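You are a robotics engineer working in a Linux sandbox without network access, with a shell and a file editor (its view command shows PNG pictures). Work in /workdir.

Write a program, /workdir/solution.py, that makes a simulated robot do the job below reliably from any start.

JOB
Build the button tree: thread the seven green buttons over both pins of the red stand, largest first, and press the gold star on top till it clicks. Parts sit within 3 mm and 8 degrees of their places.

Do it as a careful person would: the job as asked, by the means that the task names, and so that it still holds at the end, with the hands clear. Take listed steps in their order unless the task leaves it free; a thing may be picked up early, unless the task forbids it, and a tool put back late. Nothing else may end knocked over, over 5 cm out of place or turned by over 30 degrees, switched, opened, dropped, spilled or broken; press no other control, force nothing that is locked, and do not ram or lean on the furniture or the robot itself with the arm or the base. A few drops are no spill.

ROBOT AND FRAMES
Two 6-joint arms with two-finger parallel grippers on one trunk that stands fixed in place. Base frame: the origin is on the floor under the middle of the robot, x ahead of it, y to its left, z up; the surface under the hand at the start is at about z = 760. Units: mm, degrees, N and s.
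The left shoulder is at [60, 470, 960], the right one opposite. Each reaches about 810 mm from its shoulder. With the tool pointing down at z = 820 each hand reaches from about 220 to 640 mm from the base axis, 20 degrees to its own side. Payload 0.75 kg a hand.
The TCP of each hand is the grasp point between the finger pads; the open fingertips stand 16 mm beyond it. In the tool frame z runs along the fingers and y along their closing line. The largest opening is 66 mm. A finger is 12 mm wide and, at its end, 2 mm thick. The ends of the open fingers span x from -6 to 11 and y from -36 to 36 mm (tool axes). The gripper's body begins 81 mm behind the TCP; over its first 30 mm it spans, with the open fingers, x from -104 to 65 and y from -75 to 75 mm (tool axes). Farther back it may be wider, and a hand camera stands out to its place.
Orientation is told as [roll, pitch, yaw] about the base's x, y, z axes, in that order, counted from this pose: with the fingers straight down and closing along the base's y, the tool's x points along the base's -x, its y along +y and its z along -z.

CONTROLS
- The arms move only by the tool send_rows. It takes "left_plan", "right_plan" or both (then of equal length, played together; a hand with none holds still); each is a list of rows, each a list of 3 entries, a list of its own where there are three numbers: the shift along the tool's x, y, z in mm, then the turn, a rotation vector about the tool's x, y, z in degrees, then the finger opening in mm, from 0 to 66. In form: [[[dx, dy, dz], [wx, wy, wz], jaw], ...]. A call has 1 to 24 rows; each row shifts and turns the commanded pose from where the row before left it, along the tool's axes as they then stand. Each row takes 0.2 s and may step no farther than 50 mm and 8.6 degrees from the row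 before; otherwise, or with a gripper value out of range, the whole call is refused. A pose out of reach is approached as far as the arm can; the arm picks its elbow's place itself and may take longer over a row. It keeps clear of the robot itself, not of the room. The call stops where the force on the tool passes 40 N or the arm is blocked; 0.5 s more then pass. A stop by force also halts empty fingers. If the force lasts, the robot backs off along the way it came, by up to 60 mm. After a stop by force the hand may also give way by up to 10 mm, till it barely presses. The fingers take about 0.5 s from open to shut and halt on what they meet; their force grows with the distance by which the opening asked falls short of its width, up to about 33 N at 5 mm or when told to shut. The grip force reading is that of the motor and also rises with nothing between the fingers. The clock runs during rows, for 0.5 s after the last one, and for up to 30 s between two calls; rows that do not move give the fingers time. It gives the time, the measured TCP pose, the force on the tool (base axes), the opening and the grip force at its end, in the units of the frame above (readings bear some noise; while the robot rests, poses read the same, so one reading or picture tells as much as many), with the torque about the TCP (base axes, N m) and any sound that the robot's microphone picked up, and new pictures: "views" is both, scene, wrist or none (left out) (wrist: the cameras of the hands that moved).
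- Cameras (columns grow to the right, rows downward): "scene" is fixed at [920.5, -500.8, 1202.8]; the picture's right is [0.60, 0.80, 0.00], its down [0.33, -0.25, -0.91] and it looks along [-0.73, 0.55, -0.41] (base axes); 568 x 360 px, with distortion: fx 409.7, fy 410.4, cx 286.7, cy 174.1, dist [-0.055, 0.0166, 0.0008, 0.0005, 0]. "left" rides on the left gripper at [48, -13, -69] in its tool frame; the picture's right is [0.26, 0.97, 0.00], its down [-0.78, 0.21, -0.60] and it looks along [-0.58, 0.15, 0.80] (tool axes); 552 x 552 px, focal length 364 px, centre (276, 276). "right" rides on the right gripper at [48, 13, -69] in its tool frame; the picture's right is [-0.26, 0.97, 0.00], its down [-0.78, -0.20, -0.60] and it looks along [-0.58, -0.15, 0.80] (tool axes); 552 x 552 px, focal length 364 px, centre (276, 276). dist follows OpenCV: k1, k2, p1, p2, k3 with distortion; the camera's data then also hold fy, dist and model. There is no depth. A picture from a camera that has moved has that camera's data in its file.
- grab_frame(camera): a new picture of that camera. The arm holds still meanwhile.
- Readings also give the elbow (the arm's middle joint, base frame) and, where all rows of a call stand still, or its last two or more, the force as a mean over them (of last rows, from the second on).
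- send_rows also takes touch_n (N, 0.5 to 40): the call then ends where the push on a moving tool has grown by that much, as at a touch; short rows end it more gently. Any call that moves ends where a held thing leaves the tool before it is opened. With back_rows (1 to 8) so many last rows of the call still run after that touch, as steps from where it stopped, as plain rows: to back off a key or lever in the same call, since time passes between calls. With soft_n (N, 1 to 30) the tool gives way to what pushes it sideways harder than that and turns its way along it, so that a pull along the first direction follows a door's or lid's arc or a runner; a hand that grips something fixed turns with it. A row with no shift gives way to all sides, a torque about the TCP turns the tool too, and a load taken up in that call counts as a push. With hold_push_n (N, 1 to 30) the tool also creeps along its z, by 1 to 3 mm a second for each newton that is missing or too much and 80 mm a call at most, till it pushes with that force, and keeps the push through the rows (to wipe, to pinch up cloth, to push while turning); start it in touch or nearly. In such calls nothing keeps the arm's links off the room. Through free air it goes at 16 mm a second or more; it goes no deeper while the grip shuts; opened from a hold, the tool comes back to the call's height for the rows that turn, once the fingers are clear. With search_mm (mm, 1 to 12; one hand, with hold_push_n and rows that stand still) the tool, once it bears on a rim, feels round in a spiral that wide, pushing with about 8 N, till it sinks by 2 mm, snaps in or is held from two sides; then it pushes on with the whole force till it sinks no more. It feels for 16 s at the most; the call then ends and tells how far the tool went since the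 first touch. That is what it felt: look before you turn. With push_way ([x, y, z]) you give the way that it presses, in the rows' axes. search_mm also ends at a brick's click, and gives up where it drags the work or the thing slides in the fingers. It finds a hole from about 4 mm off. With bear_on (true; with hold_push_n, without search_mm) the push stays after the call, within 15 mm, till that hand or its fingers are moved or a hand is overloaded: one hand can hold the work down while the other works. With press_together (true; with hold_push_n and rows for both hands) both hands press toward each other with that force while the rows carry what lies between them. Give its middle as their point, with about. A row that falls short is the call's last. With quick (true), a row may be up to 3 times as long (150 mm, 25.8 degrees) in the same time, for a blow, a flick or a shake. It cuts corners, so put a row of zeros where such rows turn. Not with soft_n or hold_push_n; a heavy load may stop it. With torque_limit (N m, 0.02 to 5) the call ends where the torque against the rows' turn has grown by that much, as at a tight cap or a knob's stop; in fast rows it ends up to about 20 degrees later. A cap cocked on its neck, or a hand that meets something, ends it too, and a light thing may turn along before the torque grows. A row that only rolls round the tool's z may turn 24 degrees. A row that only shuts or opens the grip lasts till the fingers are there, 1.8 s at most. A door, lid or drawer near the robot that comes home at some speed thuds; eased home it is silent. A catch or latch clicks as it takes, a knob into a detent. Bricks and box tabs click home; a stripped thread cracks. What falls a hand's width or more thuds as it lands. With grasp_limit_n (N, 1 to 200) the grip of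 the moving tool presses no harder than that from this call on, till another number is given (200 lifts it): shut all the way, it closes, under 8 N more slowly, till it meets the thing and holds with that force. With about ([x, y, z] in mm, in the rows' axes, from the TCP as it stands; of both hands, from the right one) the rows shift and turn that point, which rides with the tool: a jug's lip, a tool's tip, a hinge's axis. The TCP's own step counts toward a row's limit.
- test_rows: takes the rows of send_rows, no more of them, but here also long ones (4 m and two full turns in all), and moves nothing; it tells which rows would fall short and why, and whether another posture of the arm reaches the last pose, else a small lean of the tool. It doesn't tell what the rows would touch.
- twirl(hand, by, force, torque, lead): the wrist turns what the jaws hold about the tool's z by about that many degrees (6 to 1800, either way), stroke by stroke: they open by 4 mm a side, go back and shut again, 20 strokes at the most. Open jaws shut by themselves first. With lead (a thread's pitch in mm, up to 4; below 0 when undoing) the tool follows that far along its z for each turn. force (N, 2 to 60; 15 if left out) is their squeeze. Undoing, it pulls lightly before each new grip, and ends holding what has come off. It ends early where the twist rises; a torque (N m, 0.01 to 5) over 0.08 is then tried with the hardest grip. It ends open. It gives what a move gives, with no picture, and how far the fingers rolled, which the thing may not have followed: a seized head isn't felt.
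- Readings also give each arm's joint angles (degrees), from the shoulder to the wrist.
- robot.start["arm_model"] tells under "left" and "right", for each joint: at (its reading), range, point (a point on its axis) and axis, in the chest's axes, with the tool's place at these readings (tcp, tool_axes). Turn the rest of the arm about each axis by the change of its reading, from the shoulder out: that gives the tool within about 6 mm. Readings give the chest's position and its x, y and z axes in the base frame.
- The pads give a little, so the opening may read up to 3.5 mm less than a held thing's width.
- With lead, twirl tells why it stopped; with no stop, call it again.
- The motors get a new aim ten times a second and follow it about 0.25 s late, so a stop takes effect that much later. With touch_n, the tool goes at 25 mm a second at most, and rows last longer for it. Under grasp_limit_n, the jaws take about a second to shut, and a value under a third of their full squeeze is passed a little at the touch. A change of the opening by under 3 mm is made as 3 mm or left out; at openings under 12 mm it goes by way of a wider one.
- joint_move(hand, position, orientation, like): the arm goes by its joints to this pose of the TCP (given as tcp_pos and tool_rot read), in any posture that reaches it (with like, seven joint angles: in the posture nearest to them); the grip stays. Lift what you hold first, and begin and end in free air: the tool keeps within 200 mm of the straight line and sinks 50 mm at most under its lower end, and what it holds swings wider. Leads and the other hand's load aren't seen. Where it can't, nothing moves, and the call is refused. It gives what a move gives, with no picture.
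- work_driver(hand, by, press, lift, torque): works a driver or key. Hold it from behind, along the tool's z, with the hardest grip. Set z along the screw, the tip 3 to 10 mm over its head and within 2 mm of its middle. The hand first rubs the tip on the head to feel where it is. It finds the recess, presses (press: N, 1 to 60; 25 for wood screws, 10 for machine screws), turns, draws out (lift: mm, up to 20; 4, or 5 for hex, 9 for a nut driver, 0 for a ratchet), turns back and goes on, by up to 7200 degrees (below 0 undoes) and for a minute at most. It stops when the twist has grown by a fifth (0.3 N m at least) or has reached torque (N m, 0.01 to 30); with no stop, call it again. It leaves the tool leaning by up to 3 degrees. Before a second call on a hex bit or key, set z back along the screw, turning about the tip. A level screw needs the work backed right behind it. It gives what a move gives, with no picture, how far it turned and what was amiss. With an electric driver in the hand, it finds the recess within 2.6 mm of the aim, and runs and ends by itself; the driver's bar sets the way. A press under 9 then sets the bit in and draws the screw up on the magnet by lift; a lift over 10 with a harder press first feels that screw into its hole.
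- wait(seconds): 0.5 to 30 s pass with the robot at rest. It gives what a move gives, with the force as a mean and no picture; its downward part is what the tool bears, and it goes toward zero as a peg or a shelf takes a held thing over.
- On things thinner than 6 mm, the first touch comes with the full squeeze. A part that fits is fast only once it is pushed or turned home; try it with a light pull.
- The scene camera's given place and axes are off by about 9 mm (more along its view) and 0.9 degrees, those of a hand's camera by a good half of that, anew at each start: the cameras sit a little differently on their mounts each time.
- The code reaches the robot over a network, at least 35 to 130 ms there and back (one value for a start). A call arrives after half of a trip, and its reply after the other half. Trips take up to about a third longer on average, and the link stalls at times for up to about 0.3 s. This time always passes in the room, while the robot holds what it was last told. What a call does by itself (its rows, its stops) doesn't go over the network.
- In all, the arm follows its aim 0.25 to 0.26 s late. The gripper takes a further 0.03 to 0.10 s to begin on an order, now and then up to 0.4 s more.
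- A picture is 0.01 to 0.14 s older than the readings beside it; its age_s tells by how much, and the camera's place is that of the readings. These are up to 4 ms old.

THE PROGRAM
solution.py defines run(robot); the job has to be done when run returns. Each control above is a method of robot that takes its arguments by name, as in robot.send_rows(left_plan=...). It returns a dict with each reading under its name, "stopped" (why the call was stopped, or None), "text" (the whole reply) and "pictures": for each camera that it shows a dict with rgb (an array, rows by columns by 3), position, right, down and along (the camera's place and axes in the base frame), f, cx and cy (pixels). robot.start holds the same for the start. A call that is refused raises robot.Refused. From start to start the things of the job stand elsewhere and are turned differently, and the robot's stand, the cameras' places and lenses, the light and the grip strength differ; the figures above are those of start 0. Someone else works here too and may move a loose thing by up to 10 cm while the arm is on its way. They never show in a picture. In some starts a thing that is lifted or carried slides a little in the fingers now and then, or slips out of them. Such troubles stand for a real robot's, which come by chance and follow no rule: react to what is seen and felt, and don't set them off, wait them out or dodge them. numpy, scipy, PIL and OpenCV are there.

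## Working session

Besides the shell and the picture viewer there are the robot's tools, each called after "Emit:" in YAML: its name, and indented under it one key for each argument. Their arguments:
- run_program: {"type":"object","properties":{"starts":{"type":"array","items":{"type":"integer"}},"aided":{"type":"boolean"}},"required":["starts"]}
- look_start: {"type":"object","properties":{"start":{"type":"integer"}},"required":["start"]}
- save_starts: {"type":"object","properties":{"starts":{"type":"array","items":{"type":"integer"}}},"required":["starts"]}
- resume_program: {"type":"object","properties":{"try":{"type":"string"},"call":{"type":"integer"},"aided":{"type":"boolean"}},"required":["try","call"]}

Start 0 reads:
time_s: 0.0
left_tcp_pos: [265.9, 116.3, 1070.3]
left_tool_rot: [1.1, 0.6, -0.3]
left_force: [0.9, 0.4, 0.1]
left_ft_torque: [-0.01, 0.01, 0.01]
left_finger_gap: 66.0
left_grip_force: 0.1
left_joint angles: [59.8, 10.8, 0.0, 74.1, 0.0, 96.3, 59.5]
left_elbow: [118.0, 371.0, 1243.0]
right_tcp_pos: [262.3, -123.0, 1091.5]
right_tool_rot: [-1.0, 0.6, 0.2]
right_force: [-0.2, -0.2, -0.2]
right_ft_torque: [0.03, 0.02, -0.01]
right_finger_gap: 66.0
right_grip_force: 0.0
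right_joint angles: [59.8, 9.7, 0.0, 71.6, 0.0, 99.9, 59.5]
right_elbow: [115.0, -376.0, 1246.1]
chest position: [-0.1, -0.1, 960.0]
chest axes: [[1.0, -0.0002, 0.0], [0.0002, 1.0, 0.0], [0.0, 0.0, 1.0]]
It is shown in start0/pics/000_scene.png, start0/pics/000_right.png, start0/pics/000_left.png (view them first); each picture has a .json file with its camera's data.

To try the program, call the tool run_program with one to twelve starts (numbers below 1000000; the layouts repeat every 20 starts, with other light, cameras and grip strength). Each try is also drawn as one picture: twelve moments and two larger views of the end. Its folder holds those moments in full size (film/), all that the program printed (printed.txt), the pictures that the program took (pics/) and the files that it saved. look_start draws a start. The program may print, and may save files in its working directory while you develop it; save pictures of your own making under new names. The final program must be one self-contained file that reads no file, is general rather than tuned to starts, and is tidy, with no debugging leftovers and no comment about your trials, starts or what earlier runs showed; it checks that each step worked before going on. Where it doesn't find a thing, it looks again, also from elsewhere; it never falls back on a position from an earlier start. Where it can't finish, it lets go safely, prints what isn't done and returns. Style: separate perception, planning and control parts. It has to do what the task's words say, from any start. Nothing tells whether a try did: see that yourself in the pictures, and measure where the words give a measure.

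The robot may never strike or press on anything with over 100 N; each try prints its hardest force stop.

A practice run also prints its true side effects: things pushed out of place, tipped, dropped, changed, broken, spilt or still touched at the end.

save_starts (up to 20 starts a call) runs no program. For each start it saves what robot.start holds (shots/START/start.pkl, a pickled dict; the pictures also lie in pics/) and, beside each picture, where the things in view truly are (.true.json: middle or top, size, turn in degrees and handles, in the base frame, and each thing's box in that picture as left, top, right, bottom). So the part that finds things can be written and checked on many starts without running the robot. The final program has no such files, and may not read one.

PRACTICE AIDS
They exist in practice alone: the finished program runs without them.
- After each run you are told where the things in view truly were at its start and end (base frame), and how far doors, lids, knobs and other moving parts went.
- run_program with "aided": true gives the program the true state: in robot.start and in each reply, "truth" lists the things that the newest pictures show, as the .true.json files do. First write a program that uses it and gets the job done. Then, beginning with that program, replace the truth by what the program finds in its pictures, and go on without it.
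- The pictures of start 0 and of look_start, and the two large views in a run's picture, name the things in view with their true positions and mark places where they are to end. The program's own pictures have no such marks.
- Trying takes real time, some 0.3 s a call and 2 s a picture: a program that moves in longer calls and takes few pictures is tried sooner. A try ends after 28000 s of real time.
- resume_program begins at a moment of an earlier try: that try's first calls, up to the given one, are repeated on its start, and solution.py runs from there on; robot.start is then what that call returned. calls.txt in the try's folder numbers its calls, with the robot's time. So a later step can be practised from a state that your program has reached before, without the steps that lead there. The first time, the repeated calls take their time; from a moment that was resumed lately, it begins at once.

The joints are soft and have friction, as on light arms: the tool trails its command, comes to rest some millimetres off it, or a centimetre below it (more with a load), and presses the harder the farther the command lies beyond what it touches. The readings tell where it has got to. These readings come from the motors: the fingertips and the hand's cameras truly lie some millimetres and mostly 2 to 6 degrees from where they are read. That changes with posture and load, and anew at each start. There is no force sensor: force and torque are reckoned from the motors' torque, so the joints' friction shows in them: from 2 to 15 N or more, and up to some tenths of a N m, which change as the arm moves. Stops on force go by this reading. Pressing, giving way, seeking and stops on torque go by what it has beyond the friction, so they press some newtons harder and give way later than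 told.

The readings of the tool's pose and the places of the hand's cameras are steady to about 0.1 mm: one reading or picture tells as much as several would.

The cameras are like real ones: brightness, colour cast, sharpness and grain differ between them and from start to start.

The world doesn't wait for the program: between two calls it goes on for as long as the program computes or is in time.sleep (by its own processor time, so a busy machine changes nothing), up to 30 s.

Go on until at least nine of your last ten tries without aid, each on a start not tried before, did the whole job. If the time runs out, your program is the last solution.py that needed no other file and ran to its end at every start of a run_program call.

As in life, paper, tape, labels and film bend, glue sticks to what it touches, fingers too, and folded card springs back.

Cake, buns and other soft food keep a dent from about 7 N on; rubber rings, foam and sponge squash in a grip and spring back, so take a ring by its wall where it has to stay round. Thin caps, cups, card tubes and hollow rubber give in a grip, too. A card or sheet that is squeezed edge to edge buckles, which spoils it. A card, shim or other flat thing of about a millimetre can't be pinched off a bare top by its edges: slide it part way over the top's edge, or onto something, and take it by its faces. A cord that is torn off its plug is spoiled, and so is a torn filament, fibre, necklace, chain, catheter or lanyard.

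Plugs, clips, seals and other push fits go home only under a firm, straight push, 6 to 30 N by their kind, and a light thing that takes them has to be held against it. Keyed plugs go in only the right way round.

```bash
cd /workdir; ls -laR . | head -50; cat start0/pics/*.json; nproc; python3 -V
```

```text
.:
total 16
drwxr-xr-x  4 agent agent 4096 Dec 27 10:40 .
drwxr-xr-x 22 root  root  4096 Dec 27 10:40 ..
drwxr-xr-x  2 agent agent 4096 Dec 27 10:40 pics
drwxr-xr-x  3 agent agent 4096 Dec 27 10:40 start0

./pics:
total 8
drwxr-xr-x 2 agent agent 4096 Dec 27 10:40 .
drwxr-xr-x 4 agent agent 4096 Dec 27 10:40 ..

./start0:
total 12
drwxr-xr-x 3 agent agent 4096 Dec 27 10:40 .
drwxr-xr-x 4 agent agent 4096 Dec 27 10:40 ..
drwxr-xr-x 2 agent agent 4096 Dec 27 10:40 pics

./start0/pics:
total 1200
drwxr-xr-x 2 agent agent   4096 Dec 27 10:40 .
drwxr-xr-x 3 agent agent   4096 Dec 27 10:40 ..
-rw-r--r-- 1 agent agent    195 Jan  1  1970 000_left.json
-rw-r--r-- 1 agent agent 386891 Jan  1  1970 000_left.png
-rw-r--r-- 1 agent agent    199 Jan  1  1970 000_right.json
-rw-r--r-- 1 agent agent 469714 Jan  1  1970 000_right.png
-rw-r--r-- 1 agent agent    273 Jan  1  1970 000_scene.json
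-rw-r--r-- 1 agent agent 344455 Jan  1  1970 000_scene.png
{"position": [218.8, 102.7, 1140.1], "right": [-0.2526, 0.9674, 0.0216], "down": [0.783, 0.1912, 0.5919], "along": [0.5685, 0.1665, -0.8057], "f": 364.1, "cx": 276.0, "cy": 276.0, "age_s": 0.033}{"position": [215.1, -110.6, 1161.5], "right": [0.2509, 0.9679, -0.0192], "down": [0.7826, -0.1911, 0.5925], "along": [0.5698, -0.1636, -0.8053], "f": 364.1, "cx": 276.0, "cy": 276.0, "age_s": 0.022}{"position": [920.5, -500.8, 1202.8], "right": [0.6019, 0.7986, 0.0], "down": [0.3288, -0.2478, -0.9113], "along": [-0.7278, 0.5485, -0.4117], "f": 409.7, "cx": 286.7, "cy": 174.1, "fy": 410.4, "dist": [-0.055, 0.0166, 0.0008, 0.0005, 0], "model": "radial", "age_s": 0.022}2
Python 3.13.15
```

View /workdir/start0/pics/000_scene.png

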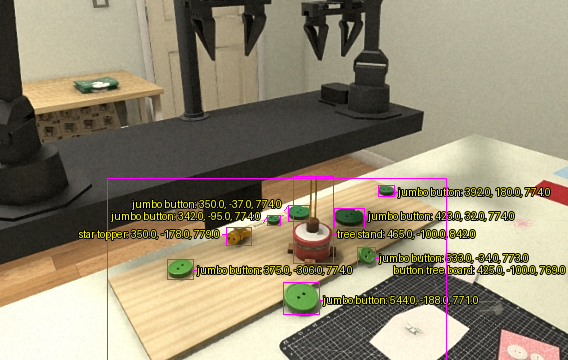

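View /workdir/start0/pics/000_right.png

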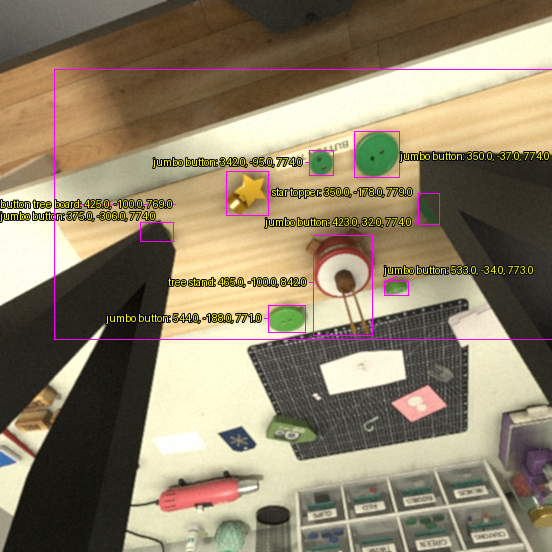

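View /workdir/start0/pics/000_left.png

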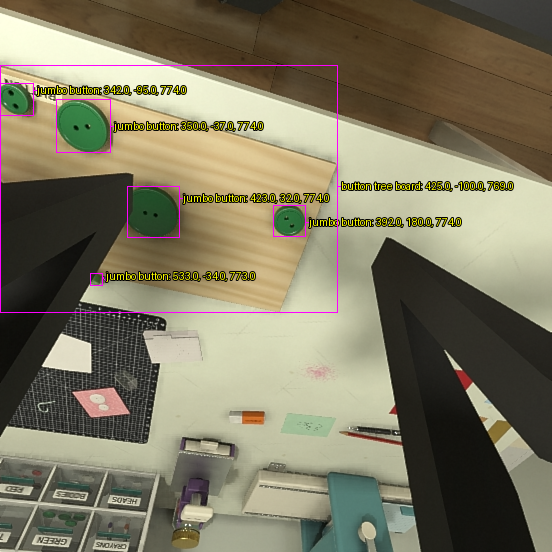

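Emit:
save_starts:
  starts: [0,1,2,3,4,5,6,7,8,9,10,11,12,13,14,15,16,17,18,19]

```text
shots/0: start.pkl, pics/000_scene.true.json, pics/000_right.true.json, pics/000_left.true.json
shots/1: start.pkl, pics/000_scene.true.json, pics/000_right.true.json, pics/000_left.true.json
shots/2: start.pkl, pics/000_scene.true.json, pics/000_right.true.json, pics/000_left.true.json
shots/3: start.pkl, pics/000_scene.true.json, pics/000_right.true.json, pics/000_left.true.json
shots/4: start.pkl, pics/000_scene.true.json, pics/000_right.true.json, pics/000_left.true.json
shots/5: start.pkl, pics/000_scene.true.json, pics/000_right.true.json, pics/000_left.true.json
shots/6: start.pkl, pics/000_scene.true.json, pics/000_right.true.json, pics/000_left.true.json
shots/7: start.pkl, pics/000_scene.true.json, pics/000_right.true.json, pics/000_left.true.json
shots/8: start.pkl, pics/000_scene.true.json, pics/000_right.true.json, pics/000_left.true.json
shots/9: start.pkl, pics/000_scene.true.json, pics/000_right.true.json, pics/000_left.true.json
shots/10: start.pkl, pics/000_scene.true.json, pics/000_right.true.json, pics/000_left.true.json
shots/11: start.pkl, pics/000_scene.true.json, pics/000_right.true.json, pics/000_left.true.json
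shots/12: start.pkl, pics/000_scene.true.json, pics/000_right.true.json, pics/000_left.true.json
shots/13: start.pkl, pics/000_scene.true.json, pics/000_right.true.json, pics/000_left.true.json
shots/14: start.pkl, pics/000_scene.true.json, pics/000_right.true.json, pics/000_left.true.json
shots/15: start.pkl, pics/000_scene.true.json, pics/000_right.true.json, pics/000_left.true.json
shots/16: start.pkl, pics/000_scene.true.json, pics/000_right.true.json, pics/000_left.true.json
shots/17: start.pkl, pics/000_scene.true.json, pics/000_right.true.json, pics/000_left.true.json
shots/18: start.pkl, pics/000_scene.true.json, pics/000_right.true.json, pics/000_left.true.json
shots/19: start.pkl, pics/000_scene.true.json, pics/000_right.true.json, pics/000_left.true.json
```

Emit:
look_start:
  start: 1

```text
time_s: 0.0
left_tcp_pos: [370.6, 193.6, 1031.6]
left_tool_rot: [0.9, 1.0, -0.1]
left_force: [-0.4, 0.0, -0.3]
left_ft_torque: [0.01, -0.04, 0.0]
left_finger_gap: 66.0
left_grip_force: 0.0
left_joint angles: [41.7, 12.0, 0.0, 79.9, 0.0, 89.5, 41.5]
left_elbow: [150.0, 390.0, 1241.0]
right_tcp_pos: [325.9, -134.7, 1021.2]
right_tool_rot: [-0.9, 0.7, 0.2]
right_force: [0.6, 0.5, 0.7]
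right_ft_torque: [-0.05, 0.02, -0.01]
right_finger_gap: 66.0
right_grip_force: 0.1
right_joint angles: [51.6, 14.4, 0.0, 78.4, 0.1, 88.4, 51.3]
right_elbow: [142.0, -365.9, 1235.8]
chest position: [-0.0, 0.1, 960.1]
chest axes: [[1.0, 0.0, 0.0], [0.0, 1.0, 0.0], [0.0, 0.0, 1.0]]
pictures: runs/002_start1/pics/000_scene.png, runs/002_start1/pics/000_right.png, runs/002_start1/pics/000_left.png
```

```bash
cd /workdir; ls -R shots/0; cat shots/0/pics/000_scene.true.json; echo; python3 -c "
import pickle
s=pickle.load(open('shots/0/start.pkl','rb'))
for k,v in s.items():
    if k=='pictures':
        for c,p in v.items(): print(c,{a:(b if a!='rgb' else b.shape) for a,b in p.items()})
    else: print(k,':',v)
"
```

```text
shots/0:
pics
start.pkl

shots/0/pics:
000_left.json
000_left.png
000_left.true.json
000_right.json
000_right.png
000_right.true.json
000_scene.json
000_scene.png
000_scene.true.json
{"time_s": 0.0, "things": [{"name": "jumbo button", "centre": [423.0, 32.0, 774.0], "size": [58.0, 58.0, 10.0], "yaw": -89.0, "tilt": 0, "foot_top_z": [769.0, 779.0], "box": [334, 208, 364, 227]}, {"name": "jumbo button", "centre": [544.0, -188.0, 771.0], "size": [52.0, 52.0, 10.0], "yaw": 97.0, "tilt": 13, "foot_top_z": [759.0, 782.0], "box": [283, 282, 319, 314]}, {"name": "jumbo button", "centre": [350.0, -37.0, 774.0], "size": [46.0, 46.0, 10.0], "yaw": 111.0, "tilt": 0, "foot_top_z": [769.0, 779.0], "box": [288, 205, 309, 221]}, {"name": "jumbo button", "centre": [375.0, -306.0, 774.0], "size": [40.0, 40.0, 10.0], "yaw": -64.0, "tilt": 0, "foot_top_z": [769.0, 779.0], "box": [167, 259, 193, 279]}, {"name": "jumbo button", "centre": [392.0, 180.0, 774.0], "size": [35.0, 35.0, 10.0], "yaw": -129.0, "tilt": 0, "foot_top_z": [769.0, 779.0], "box": [378, 185, 394, 196]}, {"name":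 "jumbo button", "centre": [533.0, -34.0, 773.0], "size": [30.0, 30.0, 10.0], "yaw": 106.0, "tilt": 37, "foot_top_z": [757.0, 789.0], "box": [357, 247, 375, 265]}, {"name": "jumbo button", "centre": [342.0, -95.0, 774.0], "size": [25.0, 25.0, 10.0], "yaw": -166.0, "tilt": 0, "foot_top_z": [769.0, 779.0], "box": [267, 215, 280, 225]}, {"name": "star topper", "centre": [350.0, -178.0, 779.0], "size": [40.0, 24.0, 50.0], "yaw": -154.0, "tilt": 99, "foot_top_z": [761.0, 796.0], "box": [226, 227, 251, 245]}, {"name": "tree stand", "centre": [465.0, -100.0, 842.0], "size": [68.0, 68.0, 146.0], "yaw": -90.0, "tilt": 0, "foot_top_z": [769.0, 915.0], "box": [293, 176, 333, 263]}, {"name": "button tree board", "centre": [425.0, -100.0, 769.0], "size": [620.0, 210.0, 19.0], "yaw": -90.0, "tilt": 0, "foot_top_z": [760.0, 779.0], "box": [107, 178, 446, 365]}]}
stopped : None
text : time_s: 0.0
left_tcp_pos: [265.9, 116.3, 1070.3]
left_tool_rot: [1.1, 0.6, -0.3]
left_force: [0.9, 0.4, 0.1]
left_ft_torque: [-0.01, 0.01, 0.01]
left_finger_gap: 66.0
left_grip_force: 0.1
left_joint angles: [59.8, 10.8, 0.0, 74.1, 0.0, 96.3, 59.5]
left_elbow: [118.0, 371.0, 1243.0]
right_tcp_pos: [262.3, -123.0, 1091.5]
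right_tool_rot: [-1.0, 0.6, 0.2]
right_force: [-0.2, -0.2, -0.2]
right_ft_torque: [0.03, 0.02, -0.01]
right_finger_gap: 66.0
right_grip_force: 0.0
right_joint angles: [59.8, 9.7, 0.0, 71.6, 0.0, 99.9, 59.5]
right_elbow: [115.0, -376.0, 1246.1]
chest position: [-0.1, -0.1, 960.0]
chest axes: [[1.0, -0.0002, 0.0], [0.0002, 1.0, 0.0], [0.0, 0.0, 1.0]]
time_s : 0.0
left_tcp_pos : [265.9, 116.3, 1070.3]
left_tool_rot : [1.1, 0.6, -0.3]
left_force : [0.9, 0.4, 0.1]
left_ft_torque : [-0.01, 0.01, 0.01]
left_finger_gap : 66.0
left_grip_force : 0.1
left_joint angles : [59.8, 10.8, 0.0, 74.1, 0.0, 96.3, 59.5]
left_elbow : [118.0, 371.0, 1243.0]
right_tcp_pos : [262.3, -123.0, 1091.5]
right_tool_rot : [-1.0, 0.6, 0.2]
right_force : [-0.2, -0.2, -0.2]
right_ft_torque : [0.03, 0.02, -0.01]
right_finger_gap : 66.0
right_grip_force : 0.0
right_joint angles : [59.8, 9.7, 0.0, 71.6, 0.0, 99.9, 59.5]
right_elbow : [115.0, -376.0, 1246.1]
chest position : [-0.1, -0.1, 960.0]
chest axes : [[1.0, -0.0002, 0.0], [0.0002, 1.0, 0.0], [0.0, 0.0, 1.0]]
scene {'position': array([ 920.5, -500.8, 1202.8]), 'right': array([0.6019, 0.7986, 0.    ]), 'down': array([ 0.3288, -0.2478, -0.9113]), 'along': array([-0.7278,  0.5485, -0.4117]), 'f': 409.7, 'cx': 286.7, 'cy': 174.1, 'fy': 410.4, 'dist': array([-0.055 ,  0.0166,  0.0008,  0.0005,  0.    ]), 'model': 'radial', 'age_s': 0.022, 'rgb': (360, 568, 3)}
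right {'position': array([ 215.1, -110.6, 1161.5]), 'right': array([ 0.2509,  0.9679, -0.0192]), 'down': array([ 0.7826, -0.1911,  0.5925]), 'along': array([ 0.5698, -0.1636, -0.8053]), 'f': 364.1, 'cx': 276.0, 'cy': 276.0, 'age_s': 0.022, 'rgb': (552, 552, 3)}
left {'position': array([ 218.8,  102.7, 1140.1]), 'right': array([-0.2526,  0.9674,  0.0216]), 'down': array([0.783 , 0.1912, 0.5919]), 'along': array([ 0.5685,  0.1665, -0.8057]), 'f': 364.1, 'cx': 276.0, 'cy': 276.0, 'age_s': 0.033, 'rgb': (552, 552, 3)}
arm_model : {'left': {'at': [59.79, 10.82, 0.0, 74.13, 0.04, 96.31, 59.5], 'range': [[-175.0, 175.0], [-104.0, 70.0], [0.0, 0.0], [2.0, 178.0], [-175.0, 175.0], [-105.0, 126.0], [-175.0, 175.0]], 'point': [[60.0, 470.0, -48.1], [60.0, 470.0, 0.0], [60.0, 470.0, 0.0], [117.8, 370.8, 283.5], [218.0, 198.6, 301.1], [268.1, 112.5, 309.9], [266.9, 114.5, 205.2]], 'axis': [[0.0, 0.0, -1.0], [0.8642, 0.5032, 0.0], [0.0, 0.0, 0.0], [0.8642, 0.5032, 0.0], [-0.5012, 0.8608, -0.088], [0.8642, 0.5031, -0.0006], [0.0116, -0.0187, 0.9998]], 'slides': [False, False, False, False, False, False, False], 'tcp': [265.9, 116.3, 110.2], 'tool_axes': [[-0.9999, 0.0043, 0.0109], [0.0045, 0.9998, 0.0187], [-0.0108, 0.0187, -0.9998]]}, 'right': {'at': [59.76, 9.7, 0.0, 71.56, 0.0, 99.95, 59.46], 'range': [[-175.0, 175.0], [-104.0, 70.0], [0.0, 0.0], [2.0, 178.0], [-175.0, 175.0], [-105.0, 126.0], [-175.0, 175.0]], 'point': [[60.0, -470.0, -48.0], [60.0, -470.0, 0.0], [60.0, -470.0, 0.0], [115.0, -375.6, 285.7], [214.6, -204.8, 316.1], [264.3, -119.5, 331.3], [263.2, -121.3, 226.6]], 'axis': [[0.0, 0.0, 1.0], [-0.864, 0.5036, 0.0], [0.0, 0.0, 0.0], [-0.864, 0.5036, 0.0], [0.4977, 0.8539, 0.1521], [-0.864, 0.5036, 0.0], [-0.0106, -0.0181, -0.9998]], 'slides': [False, False, False, False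, False, False, False], 'tcp': [262.3, -123.1, 131.6], 'tool_axes': [[-0.9999, -0.0043, 0.0099], [-0.0045, 0.9998, -0.018], [-0.0098, -0.0181, -0.9998]]}}
```

View /workdir/runs/002_start1/pics/000_scene.png

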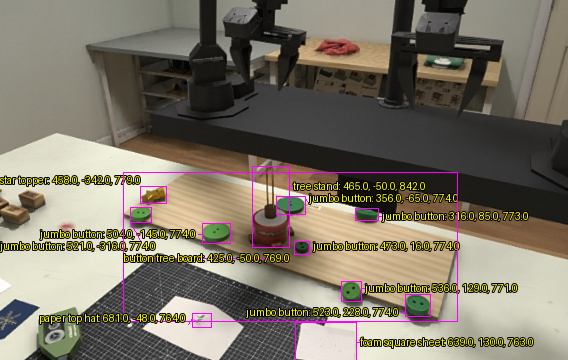

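View /workdir/runs/002_start1/pics/000_right.png

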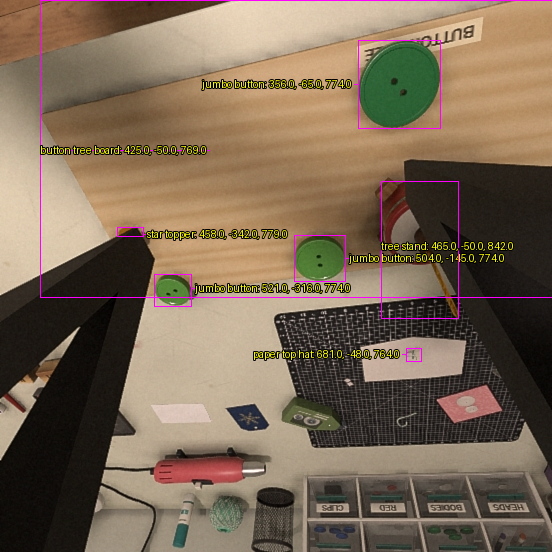

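```bash
cd /workdir; cat > tab.py <<'E'
import json,pickle,numpy as np
for s in range(20):
    T={}
    for c in ['scene','right','left']:
        for t in json.load(open(f'shots/{s}/pics/000_{c}.true.json'))['things']:
            T[(t['name'],tuple(t['size']))]=t
    st=pickle.load(open(f'shots/{s}/start.pkl','rb'))
    print('== start',s,'scene',st['pictures']['scene']['position'],st['pictures']['scene']['rgb'].shape,st['pictures']['scene']['f'],'L',st['left_tcp_pos'],'R',st['right_tcp_pos'],st['chest position'], st['pictures']['left']['f'],st['pictures']['right']['f'], st['pictures']['left']['rgb'].shape)
    for k,t in sorted(T.items()):
        print('   ',t['name'][:12],t['centre'],t['size'],t['yaw'],t['tilt'],t['foot_top_z'], {a:b for a,b in t.items() if a not in('name','centre','size','yaw','tilt','foot_top_z','box')} or '')
E
python3 tab.py
```

```text
== start 0 scene [ 920.5 -500.8 1202.8] (360, 568, 3) 409.7 L [265.9, 116.3, 1070.3] R [262.3, -123.0, 1091.5] [-0.1, -0.1, 960.0] 364.1 364.1 (552, 552, 3)
    button tree  [425.0, -100.0, 769.0] [620.0, 210.0, 19.0] -90.0 0 [760.0, 779.0] 
    jumbo button [342.0, -95.0, 774.0] [25.0, 25.0, 10.0] -166.0 0 [769.0, 779.0] 
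    jumbo button [533.0, -34.0, 773.0] [30.0, 30.0, 10.0] 106.0 37 [757.0, 789.0] 
    jumbo button [392.0, 180.0, 774.0] [35.0, 35.0, 10.0] -129.0 0 [769.0, 779.0] 
    jumbo button [375.0, -306.0, 774.0] [40.0, 40.0, 10.0] -64.0 0 [769.0, 779.0] 
    jumbo button [350.0, -37.0, 774.0] [46.0, 46.0, 10.0] 111.0 0 [769.0, 779.0] 
    jumbo button [544.0, -188.0, 771.0] [52.0, 52.0, 10.0] 97.0 13 [759.0, 782.0] 
    jumbo button [423.0, 32.0, 774.0] [58.0, 58.0, 10.0] -89.0 0 [769.0, 779.0] 
    star topper [350.0, -178.0, 779.0] [40.0, 24.0, 50.0] -154.0 99 [761.0, 796.0] 
    tree stand [465.0, -100.0, 842.0] [68.0, 68.0, 146.0] -90.0 0 [769.0, 915.0] 
== start 1 scene [1029.7  278.5 1242.7] (360, 568, 3) 423.3 L [370.6, 193.6, 1031.6] R [325.9, -134.7, 1021.2] [-0.0, 0.1, 960.1] 364.1 364.1 (552, 552, 3)
    button tree  [425.0, -50.0, 769.0] [620.0, 210.0, 19.0] -90.0 0 [760.0, 779.0] 
    foam square  [639.0, 130.0, 763.0] [77.0, 66.0, 2.0] -73.0 2 [760.0, 765.0] 
    jumbo button [473.0, 16.0, 774.0] [25.0, 25.0, 10.0] -144.0 0 [769.0, 779.0] 
    jumbo button [536.0, 129.0, 771.0] [30.0, 30.0, 10.0] -34.0 27 [757.0, 785.0] 
    jumbo button [523.0, 228.0, 774.0] [35.0, 35.0, 10.0] -86.0 0 [769.0, 779.0] 
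    jumbo button [521.0, -316.0, 774.0] [40.0, 40.0, 10.0] -70.0 0 [769.0, 779.0] 
    jumbo button [316.0, 85.0, 773.0] [46.0, 46.0, 10.0] 40.0 21 [757.0, 789.0] 
    jumbo button [504.0, -145.0, 774.0] [52.0, 52.0, 10.0] -1.0 0 [769.0, 779.0] 
    jumbo button [356.0, -65.0, 774.0] [58.0, 58.0, 10.0] 35.0 0 [769.0, 779.0] 
    paper top ha [681.0, -48.0, 764.0] [26.0, 17.0, 3.0] -3.0 180 [762.0, 766.0] 
    star topper [458.0, -342.0, 779.0] [40.0, 24.0, 50.0] 48.0 99 [763.0, 794.0] 
    tree stand [465.0, -50.0, 842.0] [68.0, 68.0, 146.0] -90.0 0 [769.0, 915.0] Traceback (most recent call last):
  File "/workdir/tab.py", line 6, in <module>
    T[(t['name'],tuple(t['size']))]=t
                       ~^^^^^^^^
KeyError: 'size'
```

```bash
cd /workdir; cat > tab.py <<'E'
import json,pickle,numpy as np
for s in range(20):
    T={}
    for c in ['scene','right','left']:
        for t in json.load(open(f'shots/{s}/pics/000_{c}.true.json'))['things']:
            if t['name'] not in ('jumbo button','star topper','tree stand','button tree board'): continue
            T[(t['name'],tuple(t.get('size',[])))]=t
    st=pickle.load(open(f'shots/{s}/start.pkl','rb'))
    print('== start',s,'scene',st['pictures']['scene']['position'],st['pictures']['scene']['f'],'L',st['left_tcp_pos'],'R',st['right_tcp_pos'],st['chest position'], st['pictures']['left']['f'],st['pictures']['right']['f'])
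    print('  '+' | '.join(f"{t['name'][:3] if t['name'][0]!='j' else ''}{int(t['size'][0])}: {','.join(str(int(v)) for v in t['centre'])} y{int(t['yaw'])}"+(f" T{t['tilt']}" if t['tilt'] else '') for k,t in sorted(T.items())))
E
python3 tab.py
```

```text
== start 0 scene [ 920.5 -500.8 1202.8] 409.7 L [265.9, 116.3, 1070.3] R [262.3, -123.0, 1091.5] [-0.1, -0.1, 960.0] 364.1 364.1
  but620: 425,-100,769 y-90 | 25: 342,-95,774 y-166 | 30: 533,-34,773 y106 T37 | 35: 392,180,774 y-129 | 40: 375,-306,774 y-64 | 46: 350,-37,774 y111 | 52: 544,-188,771 y97 T13 | 58: 423,32,774 y-89 | sta40: 350,-178,779 y-154 T99 | tre68: 465,-100,842 y-90
== start 1 scene [1029.7  278.5 1242.7] 423.3 L [370.6, 193.6, 1031.6] R [325.9, -134.7, 1021.2] [-0.0, 0.1, 960.1] 364.1 364.1
  but620: 425,-50,769 y-90 | 25: 473,16,774 y-144 | 30: 536,129,771 y-34 T27 | 35: 523,228,774 y-86 | 40: 521,-316,774 y-70 | 46: 316,85,773 y40 T21 | 52: 504,-145,774 y-1 | 58: 356,-65,774 y35 | sta40: 458,-342,779 y48 T99 | tre68: 465,-50,842 y-90
== start 2 scene [ 952.4  319.9 1276.9] 431.5 L [268.1, 109.6, 1070.4] R [362.8, -206.8, 1024.4] [0.0, 0.1, 960.0] 364.1 364.1
  but620: 375,-50,769 y-90 | 25: 409,174,774 y-55 | 30: 484,-338,772 y95 T34 | 35: 300,-150,774 y-82 | 40: 341,-246,774 y-90 | 46: 296,107,774 y-75 | 52: 479,185,774 y-66 | 58: 410,-137,774 y66 | sta40: 259,-258,775 y-77 T112 | tre68: 415,-50,842 y-90
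== start 3 scene [ 715.2  751.4 1126.4] 466.5 L [402.5, 392.9, 1036.2] R [347.4, -51.2, 996.3] [0.1, -0.2, 959.9] 364.1 364.1
  but620: 425,50,769 y-90 | 25: 408,218,774 y-57 | 30: 536,-28,771 y140 T28 | 35: 389,134,774 y160 | 40: 317,-77,773 y19 T25 | 46: 326,156,774 y-166 | 52: 474,196,774 y-157 | 58: 370,53,774 y-20 | sta40: 334,-252,775 y-179 T90 | tre68: 465,50,842 y-90
== start 4 scene [1067.  -433.  1092.2] 439.7 L [337.2, 107.0, 1045.4] R [295.5, -195.4, 1116.9] [-0.1, 0.0, 960.0] 364.1 364.1
  but620: 425,-100,769 y-90 | 25: 408,-166,774 y-131 | 30: 451,51,774 y3 | 35: 345,-44,774 y-131 | 40: 415,-376,774 y168 | 46: 507,219,771 y78 T17 | 52: 534,7,773 y-142 T18 | 58: 509,-237,774 y45 | sta40: 425,-247,779 y-136 T99 | tre68: 465,-100,842 y-90
== start 5 scene [ 854.8 -403.3 1135.7] 413.3 L [333.8, 115.7, 1020.7] R [268.8, -107.7, 1064.1] [0.0, 0.2, 960.0] 364.1 364.1
  but620: 375,50,769 y-90 | 25: 345,-10,774 y139 | 30: 255,127,769 y35 T18 | 35: 256,67,770 y-98 T17 | 40: 276,-187,774 y47 | 46: 266,-17,773 y-35 T20 | 52: 327,242,774 y-116 | 58: 430,-62,774 y39 | sta40: 380,-182,779 y108 T99 | tre68: 415,50,842 y-90
== start 6 scene [1013.3  467.  1261.4] 466.5 L [434.4, 338.6, 1048.3] R [279.0, -72.7, 1046.8] [0.1, -0.1, 960.1] 364.1 364.1
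  25: 534,190,772 y-42 T40 | 30: 343,-67,774 y-78 | 35: 457,191,774 y-123 | 40: 496,-27,774 y-5 | 46: 354,178,774 y-81 | 52: 389,378,774 y-21 | 58: 486,-186,774 y97 | sta40: 310,84,774 y146 T85 | tre68: 465,100,842 y-90
== start 7 scene [ 403.   685.9 1234.8] 409.4 L [316.7, 157.7, 1063.5] R [330.4, -123.6, 997.8] [0.0, 0.1, 960.0] 364.1 364.1
  but620: 425,-100,769 y-90 | 25: 515,194,774 y-169 | 30: 326,-267,774 y-81 | 35: 310,30,771 y-35 T20 | 40: 404,-386,774 y106 | 46: 449,148,774 y63 | 52: 486,28,774 y98 | 58: 490,-188,774 y3 | sta40: 381,-306,779 y-100 T99 | tre68: 465,-100,842 y-90
== start 8 scene [ 944.7  331.6 1268.5] 425.1 L [318.4, 153.5, 1054.3] R [338.2, -101.5, 1042.7] [0.0, -0.0, 960.0] 364.1 364.1
  but620: 375,-50,769 y-90 | 25: 350,113,774 y-15 | 30: 362,45,774 y115 | 35: 483,217,773 y-50 T31 | 40: 381,-375,770 y86 T15 | 46: 306,-107,774 y-173 | 52: 289,-12,774 y161 | 58: 444,104,774 y-145 | sta40: 323,-242,779 y117 T99 | tre68: 415,-50,842 y-90
== start 9 scene [ 707.9 -794.7 1136.8] 417.9 L [330.1, 126.7, 1031.9] R [321.1, -146.7, 997.6] [0.0, -0.2, 960.1] 364.1 364.1
  but620: 375,-150,769 y-90 | 25: 353,153,774 y-76 | 30: 407,-368,774 y-31 | 35: 472,-2,774 y-164 | 40: 290,-437,774 y103 | 46: 257,-21,771 y49 T15 | 52: 391,72,774 y-51 | 58: 329,-111,774 y80 | sta40: 492,-78,775 y74 T112 | tre68: 415,-150,842 y-90
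== start 10 scene [ 872.1  480.9 1134.2] 466.5 L [276.7, 84.1, 1066.4] R [367.2, -198.9, 1038.9] [-0.1, -0.0, 960.0] 364.1 364.1
  but620: 375,50,769 y-90 | 25: 263,7,771 y-39 T31 | 30: 394,-251,774 y142 | 35: 271,-107,774 y13 | 40: 271,-264,773 y29 T23 | 46: 318,72,774 y-78 | 52: 329,192,774 y-116 | 58: 433,-51,774 y-49 | sta40: 465,-275,775 y-5 T112 | tre68: 415,50,842 y-90
== start 11 scene [ 772.9  438.2 1094.4] 408.4 L [287.9, 24.7, 1042.0] R [413.7, -295.3, 1046.9] [0.1, 0.2, 960.1] 364.1 364.1
  but620: 375,-100,769 y-90 | 25: 390,-2,774 y-20 | 30: 338,-376,774 y-16 | 35: 315,-162,774 y-131 | 40: 312,-297,774 y-134 | 46: 284,26,774 y-19 | 52: 469,63,774 y107 | 58: 461,-183,774 y-164 | sta40: 353,-225,779 y101 T99 | tre68: 415,-100,842 y-90
== start 12 scene [ 917.4 -421.9 1183.8] 447.5 L [268.4, 110.2, 1061.5] R [333.5, -115.2, 1032.1] [-0.0, 0.0, 959.9] 364.1 364.1
  but620: 475,50,769 y-90 | 25: 362,201,770 y-92 T28 | 30: 445,-4,774 y-130 | 35: 383,-118,774 y113 | 40: 361,-21,771 y-124 T19 | 46: 439,140,774 y40 | 52: 425,228,774 y-115 | 58: 363,-235,772 y22 T15 | sta40: 434,-179,779 y-136 T99 | tre68: 515,50,842 y-90
== start 13 scene [1023.9  230.3 1242.7] 451.9 L [334.8, 112.4, 1039.4] R [330.0, -124.0, 997.9] [-0.2, 0.1, 960.1] 364.1 364.1
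  but620: 425,-100,769 y-90 | 25: 394,164,774 y66 | 30: 341,-148,774 y79 | 35: 490,155,774 y-47 | 40: 477,-387,774 y-62 | 46: 379,-81,774 y109 | 52: 338,197,774 y3 | 58: 489,-199,774 y108 | sta40: 352,-432,770 y84 T99 | tre68: 465,-100,842 y-90
== start 14 scene [ 175.2  845.3 1127.4] 464.1 L [302.3, 185.4, 1098.0] R [346.1, -64.4, 1018.1] [-0.2, 0.0, 960.0] 364.1 364.1
  but620: 425,100,769 y-90 | 25: 395,178,774 y-93 | 30: 352,-84,774 y132 | 35: 434,-20,774 y121 | 40: 386,68,774 y-176 | 46: 355,275,774 y-173 | 52: 313,105,772 y-152 T16 | 58: 324,-204,774 y3 | sta40: 557,-211,770 y40 T99 | tre68: 465,100,842 y-90
== start 15 scene [-174.2  511.7 1191.7] 466.5 L [329.8, 127.6, 998.0] R [260.6, -125.4, 1088.9] [-0.1, -0.1, 960.1] 364.1 364.1
  but620: 475,-50,769 y-90 | 25: 499,205,774 y89 | 30: 394,-285,774 y115 | 35: 480,116,774 y54 | 40: 528,28,774 y-167 | 46: 422,-26,774 y-140 | 52: 389,76,774 y-33 | 58: 408,-172,774 y-106 | sta40: 549,-354,778 y-62 T100 | tre68: 515,-50,842 y-90
== start 16 scene [1028.7  123.6 1244.3] 466.5 L [325.4, 139.0, 1020.3] R [308.6, -173.1, 1108.2] [0.1, -0.1, 960.0] 364.1 364.1
  but620: 425,-100,769 y-90 | 25: 339,96,774 y110 | 30: 450,-282,774 y48 | 35: 466,-203,774 y-165 | 40: 339,-338,774 y-58 | 46: 316,212,772 y-27 T18 | 52: 440,164,774 y153 | 58: 368,-98,774 y176 | sta40: 401,-359,779 y-91 T99 | tre68: 465,-100,842 y-90
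== start 17 scene [ 680.5  737.7 1077.3] 453.2 L [334.5, 114.1, 997.9] R [312.7, -164.0, 1039.4] [-0.0, 0.1, 960.0] 364.1 364.1
  but620: 375,-50,769 y-90 | 25: 331,-61,774 y132 | 30: 296,38,774 y141 | 35: 489,49,771 y-106 T21 | 40: 258,-77,771 y29 T17 | 46: 321,113,774 y102 | 52: 453,262,774 y25 T20 | 58: 461,-214,774 y13 | sta40: 248,-136,770 y-176 T99 | tre68: 415,-50,842 y-90
== start 18 scene [ 957.7 -513.3 1167.5] 409.1 L [340.1, 96.6, 1018.3] R [338.0, -245.7, 1058.9] [0.1, 0.0, 959.9] 364.1 364.1
  but620: 375,0,769 y-90 | 25: 361,-105,774 y6 | 30: 485,114,772 y-86 T31 | 35: 495,24,770 y-76 T17 | 40: 300,-270,774 y61 | 46: 463,-117,774 y-161 | 52: 430,252,774 y-134 | 58: 493,-260,771 y-45 T13 | sta40: 295,43,779 y17 T99 | tre68: 415,0,842 y-90
== start 19 scene [ 916.   331.2 1151.6] 430.7 L [337.6, 104.6, 996.9] R [295.7, -195.3, 1114.1] [-0.1, 0.1, 960.0] 364.1 364.1
  but620: 375,-150,769 y-90 | 25: 307,-30,774 y-34 | 30: 392,-400,774 y118 | 35: 273,60,774 y-77 | 40: 315,-93,774 y167 | 46: 395,138,774 y-158 | 52: 484,65,773 y77 T18 | 58: 292,-188,774 y-5 | sta40: 448,-46,779 y-132 T99 | tre68: 415,-150,842 y-90
```

```bash
cd /workdir; mkdir -p dev; cat > dev/crops.py <<'E'
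import json,pickle,numpy as np,cv2,sys
name=sys.argv[1]; out=sys.argv[2]
tiles=[]
for s in range(20):
    st=pickle.load(open(f'shots/{s}/start.pkl','rb'))
    for c in sys.argv[3:]:
        for t in json.load(open(f'shots/{s}/pics/000_{c}.true.json'))['things']:
            if t['name']==name:
                l,tp,r,b=t['box']; im=st['pictures'][c]['rgb']
                h=max(r-l,b-tp)//2+6; cx=(l+r)//2; cy=(tp+b)//2
                if cx-h<0 or cy-h<0 or cx+h>im.shape[1] or cy+h>im.shape[0]: continue
                cr=cv2.resize(im[cy-h:cy+h,cx-h:cx+h,::-1],(250,250),interpolation=cv2.INTER_CUBIC)
                cv2.putText(cr,f"{s} {c} y{t['yaw']} t{t['tilt']}",(2,12),0,0.45,(255,255,255),1)
                tiles.append(cr)
tiles=tiles[:24]
while len(tiles)%6: tiles.append(np.zeros_like(tiles[0]))
cv2.imwrite(out,np.vstack([np.hstack(tiles[i:i+6]) for i in range(0,len(tiles),6)]))
E
python3 dev/crops.py 'star topper' dev/star.png right left; python3 dev/crops.py 'tree stand' dev/stand.png scene right left
```

```text
Traceback (most recent call last):
  File "/workdir/dev/crops.py", line 9, in <module>
    l,tp,r,b=t['box']; im=st['pictures'][c]['rgb']
             ~^^^^^^^
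KeyError: 'box'
Traceback (most recent call last):
  File "/workdir/dev/crops.py", line 9, in <module>
    l,tp,r,b=t['box']; im=st['pictures'][c]['rgb']
             ~^^^^^^^
KeyError: 'box'
```

View /workdir/dev/star.png

```text
The path /workdir/dev/star.png does not exist. Please provide a valid path.
```

View /workdir/dev/stand.png

```text
The path /workdir/dev/stand.png does not exist. Please provide a valid path.
```

```bash
cd /workdir; sed -i "s/if t\['name'\]==name:/if t['name']==name and 'box' in t:/" dev/crops.py
python3 dev/crops.py 'star topper' dev/star.png right left; python3 dev/crops.py 'tree stand' dev/stand.png scene right left
```

```text
(no output)
```

View /workdir/dev/star.png

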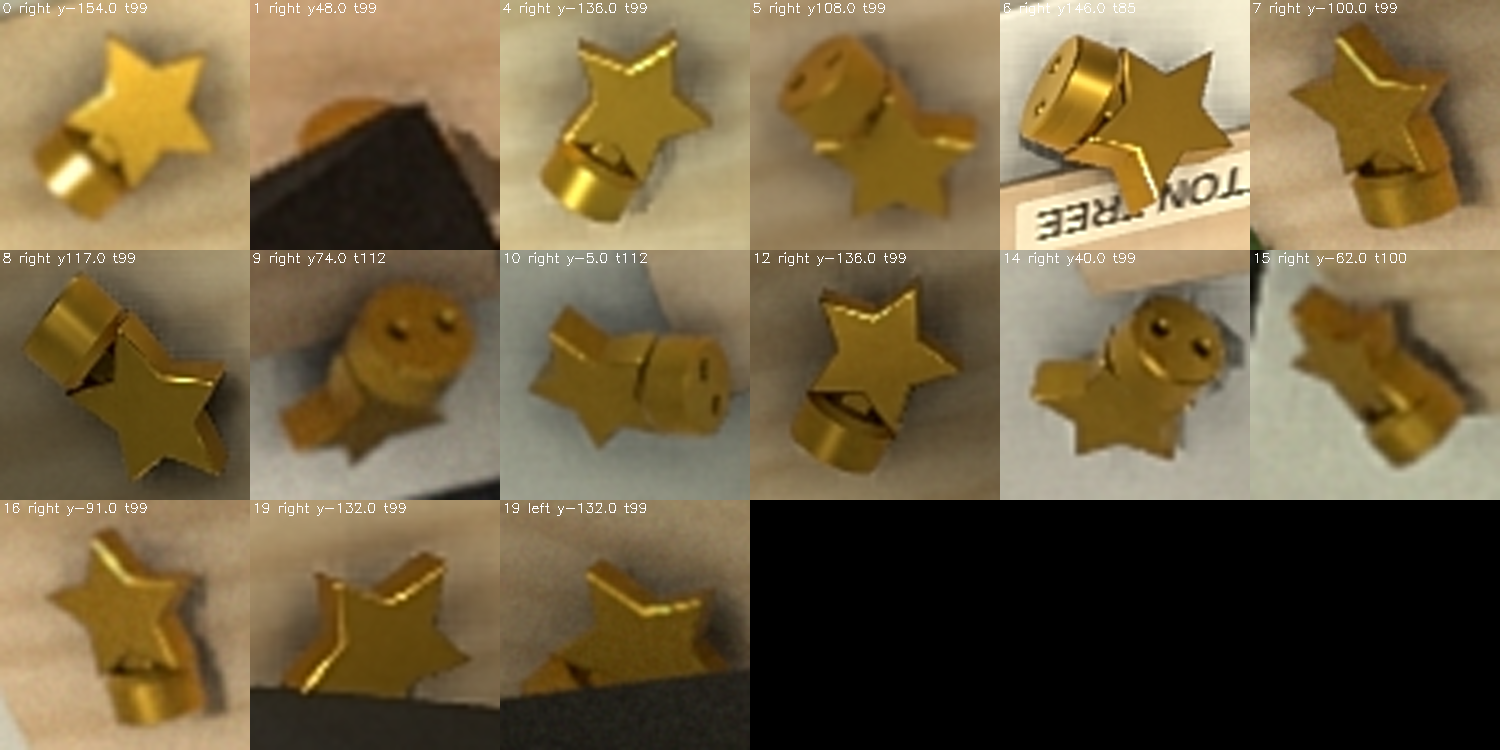

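View /workdir/dev/stand.png

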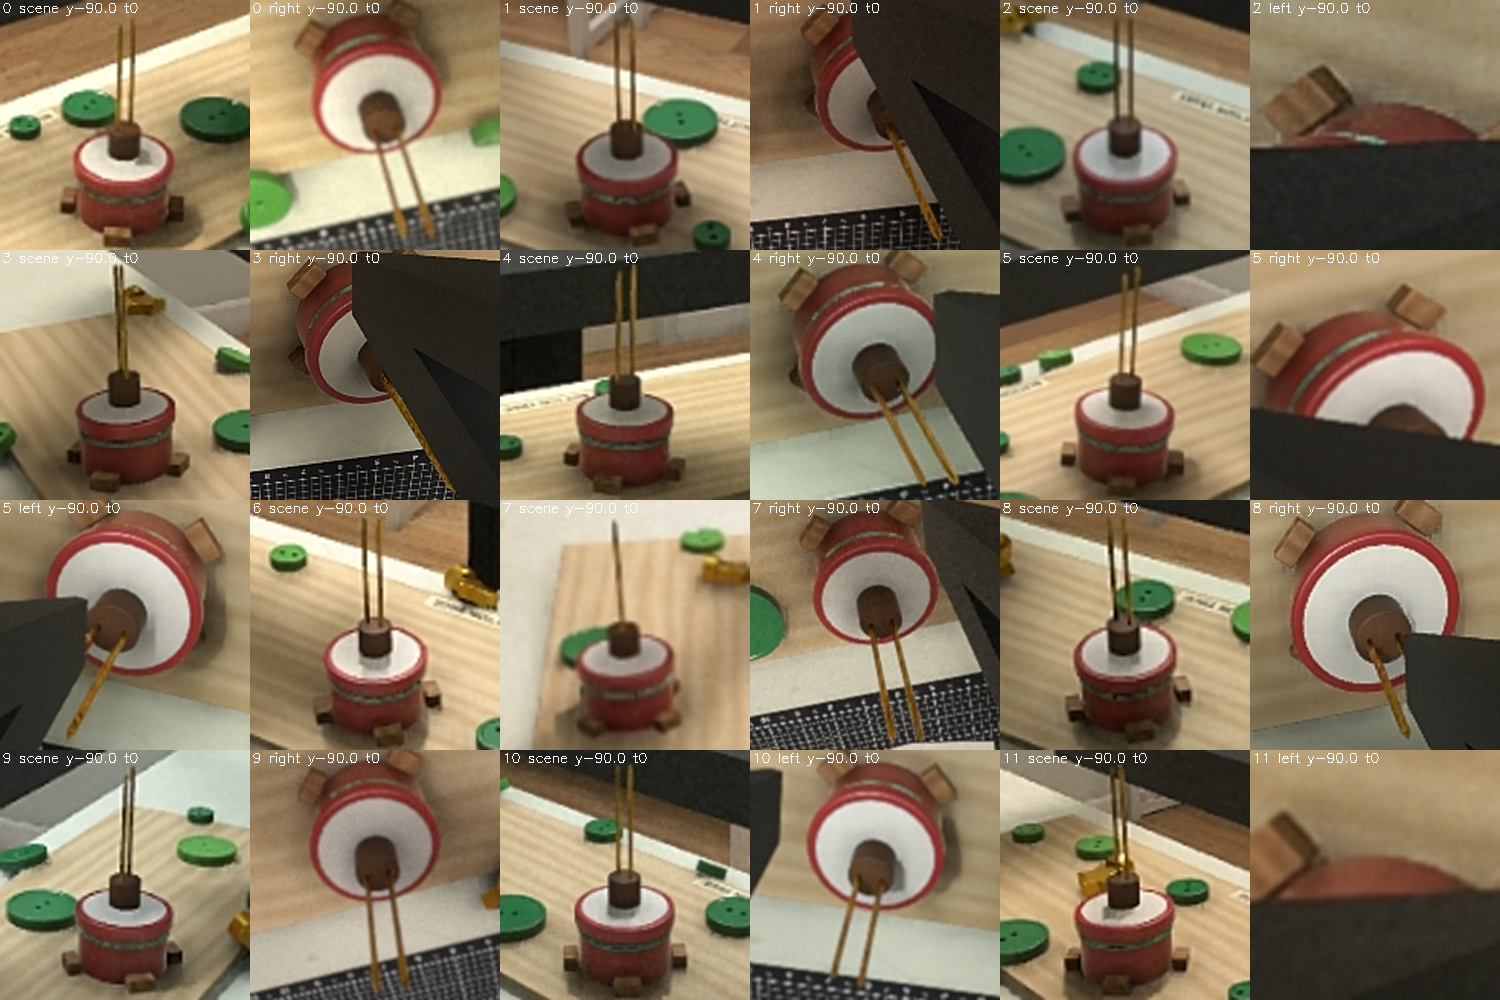

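```bash
cd /workdir; cat > dev/xlib.py <<'E'
import numpy as np, pickle, os
from scipy.spatial.transform import Rotation as Rot
R0=np.diag([-1.,1,-1])
def rpy(a): return Rot.from_euler('xyz',a,degrees=True).as_matrix()@R0
def torpy(R): return Rot.from_matrix(R@R0).as_euler('xyz',degrees=True)
class Arm:
    def __init__(s,robot,side,log):
        s.r=robot; s.side=side; s.last=robot.start; s.log=log
        s.p=s.pos().copy(); s.R=s.rot(); s.jaw=float(s.last[side+'_finger_gap'])
    def pos(s): return np.array(s.last[s.side+'_tcp_pos'],float)
    def rot(s): return rpy(s.last[s.side+'_tool_rot'])
    def rows(s,p,R,jaw=None,step=40,n=None):
        jaw=s.jaw if jaw is None else jaw
        rv=Rot.from_matrix(s.R.T@R).as_rotvec(); d=np.array(p)-s.p
        n=n or max(1,int(np.ceil(max(np.linalg.norm(d)/step,np.degrees(np.linalg.norm(rv))/8))))
        out=[]; Rk=s.R
        for i in range(n):
            out.append([list(map(float,Rk.T@d/n)),list(map(float,np.degrees(rv)/n)),float(jaw)])
            Rk=Rk@Rot.from_rotvec(rv/n).as_matrix()
        s.p=np.array(p,float); s.R=R; s.jaw=jaw
        return out
    def send(s,rows,tag='',**k):
        for i in range(0,len(rows),24):
            kk=dict(k)
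            if i+24<len(rows): kk.pop('views',None)
            s.last=s.r.send_rows(**{s.side+'_plan':rows[i:i+24]},**kk)
        s.rec(tag); return s.last
    def rec(s,tag):
        L=s.last
        s.log.append(dict(tag=tag,side=s.side,cmd_p=s.p.copy(),cmd_R=s.R.copy(),jaw=s.jaw,reply=L))
        print(f"{tag:10s} t={L['time_s']} cmd",np.round(s.p,1),np.round(torpy(s.R),1),'err',np.round(s.pos()-s.p,1),np.round(np.degrees(Rot.from_matrix(s.rot()@s.R.T).as_rotvec()),1),'q',L[s.side+'_joint angles'],'F',L[s.side+'_force'],'gap',L[s.side+'_finger_gap'],L[s.side+'_grip_force'],L['stopped'] or '')
    def go(s,p,R=None,jaw=None,tag='',step=40,n=None,still=0,**k):
        rows=s.rows(p,s.R if R is None else R,jaw,step,n)+[[[0,0,0],[0,0,0],float(s.jaw)]]*still
        return s.send(rows,tag,**k)
    def pic(s,cam=None,tag='pic'):
        s.last=s.r.grab_frame(camera=cam or s.side); s.log.append(dict(tag=tag,side=s.side,cmd_p=s.p.copy(),cmd_R=s.R.copy(),jaw=s.jaw,reply=s.last)); return s.last
E
cat > solution.py <<'E'
import sys,os
print(os.getcwd(), os.listdir('.'))
sys.path.insert(0,'/workdir/dev')
from xlib import *
def run(robot):
    log=[]
    A=Arm(robot,'right',log)
    A.go([400,-100,1000],rpy([0,0,0]),tag='go',views='both')
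    print(A.last['text']); print(A.last.keys())
    for i in range(3): A.go(A.p,tag='still')
    for ax in range(3):
        for sg in (1,-1,-1,1):
            for i in range(5):
                d=np.zeros(3); d[ax]=sg*1.5
                A.go(A.p+d,tag=f'step{ax}{sg:+d}')
    A.go([465,-100,960],rpy([0,0,0]),tag='above',views='both')
    A.go([430,-100,940],rpy([0,-25,0]),tag='above',views='both')
    A.go([440,-100,950],rpy([0,0,0]),jaw=25,tag='above',views='both',still=3)
    A.go([440,-100,950],rpy([0,0,0]),jaw=0,tag='above',views='both',still=3)
    A.go([400,-250,950],rpy([0,0,0]),jaw=66,tag='above')
    A.go([375,-306,820],rpy([0,0,0]),tag='btn',views='both')
    A.go([350,-200,900],rpy([0,0,0]),tag='x')
    A.go([340,-190,820],rpy([0,0,0]),tag='star',views='both')
    g=robot.grab_frame(camera='right'); print(g.keys(), g['text'])
    pickle.dump(log,open('log.pkl','wb'))
E
```

```text
(no output)
```

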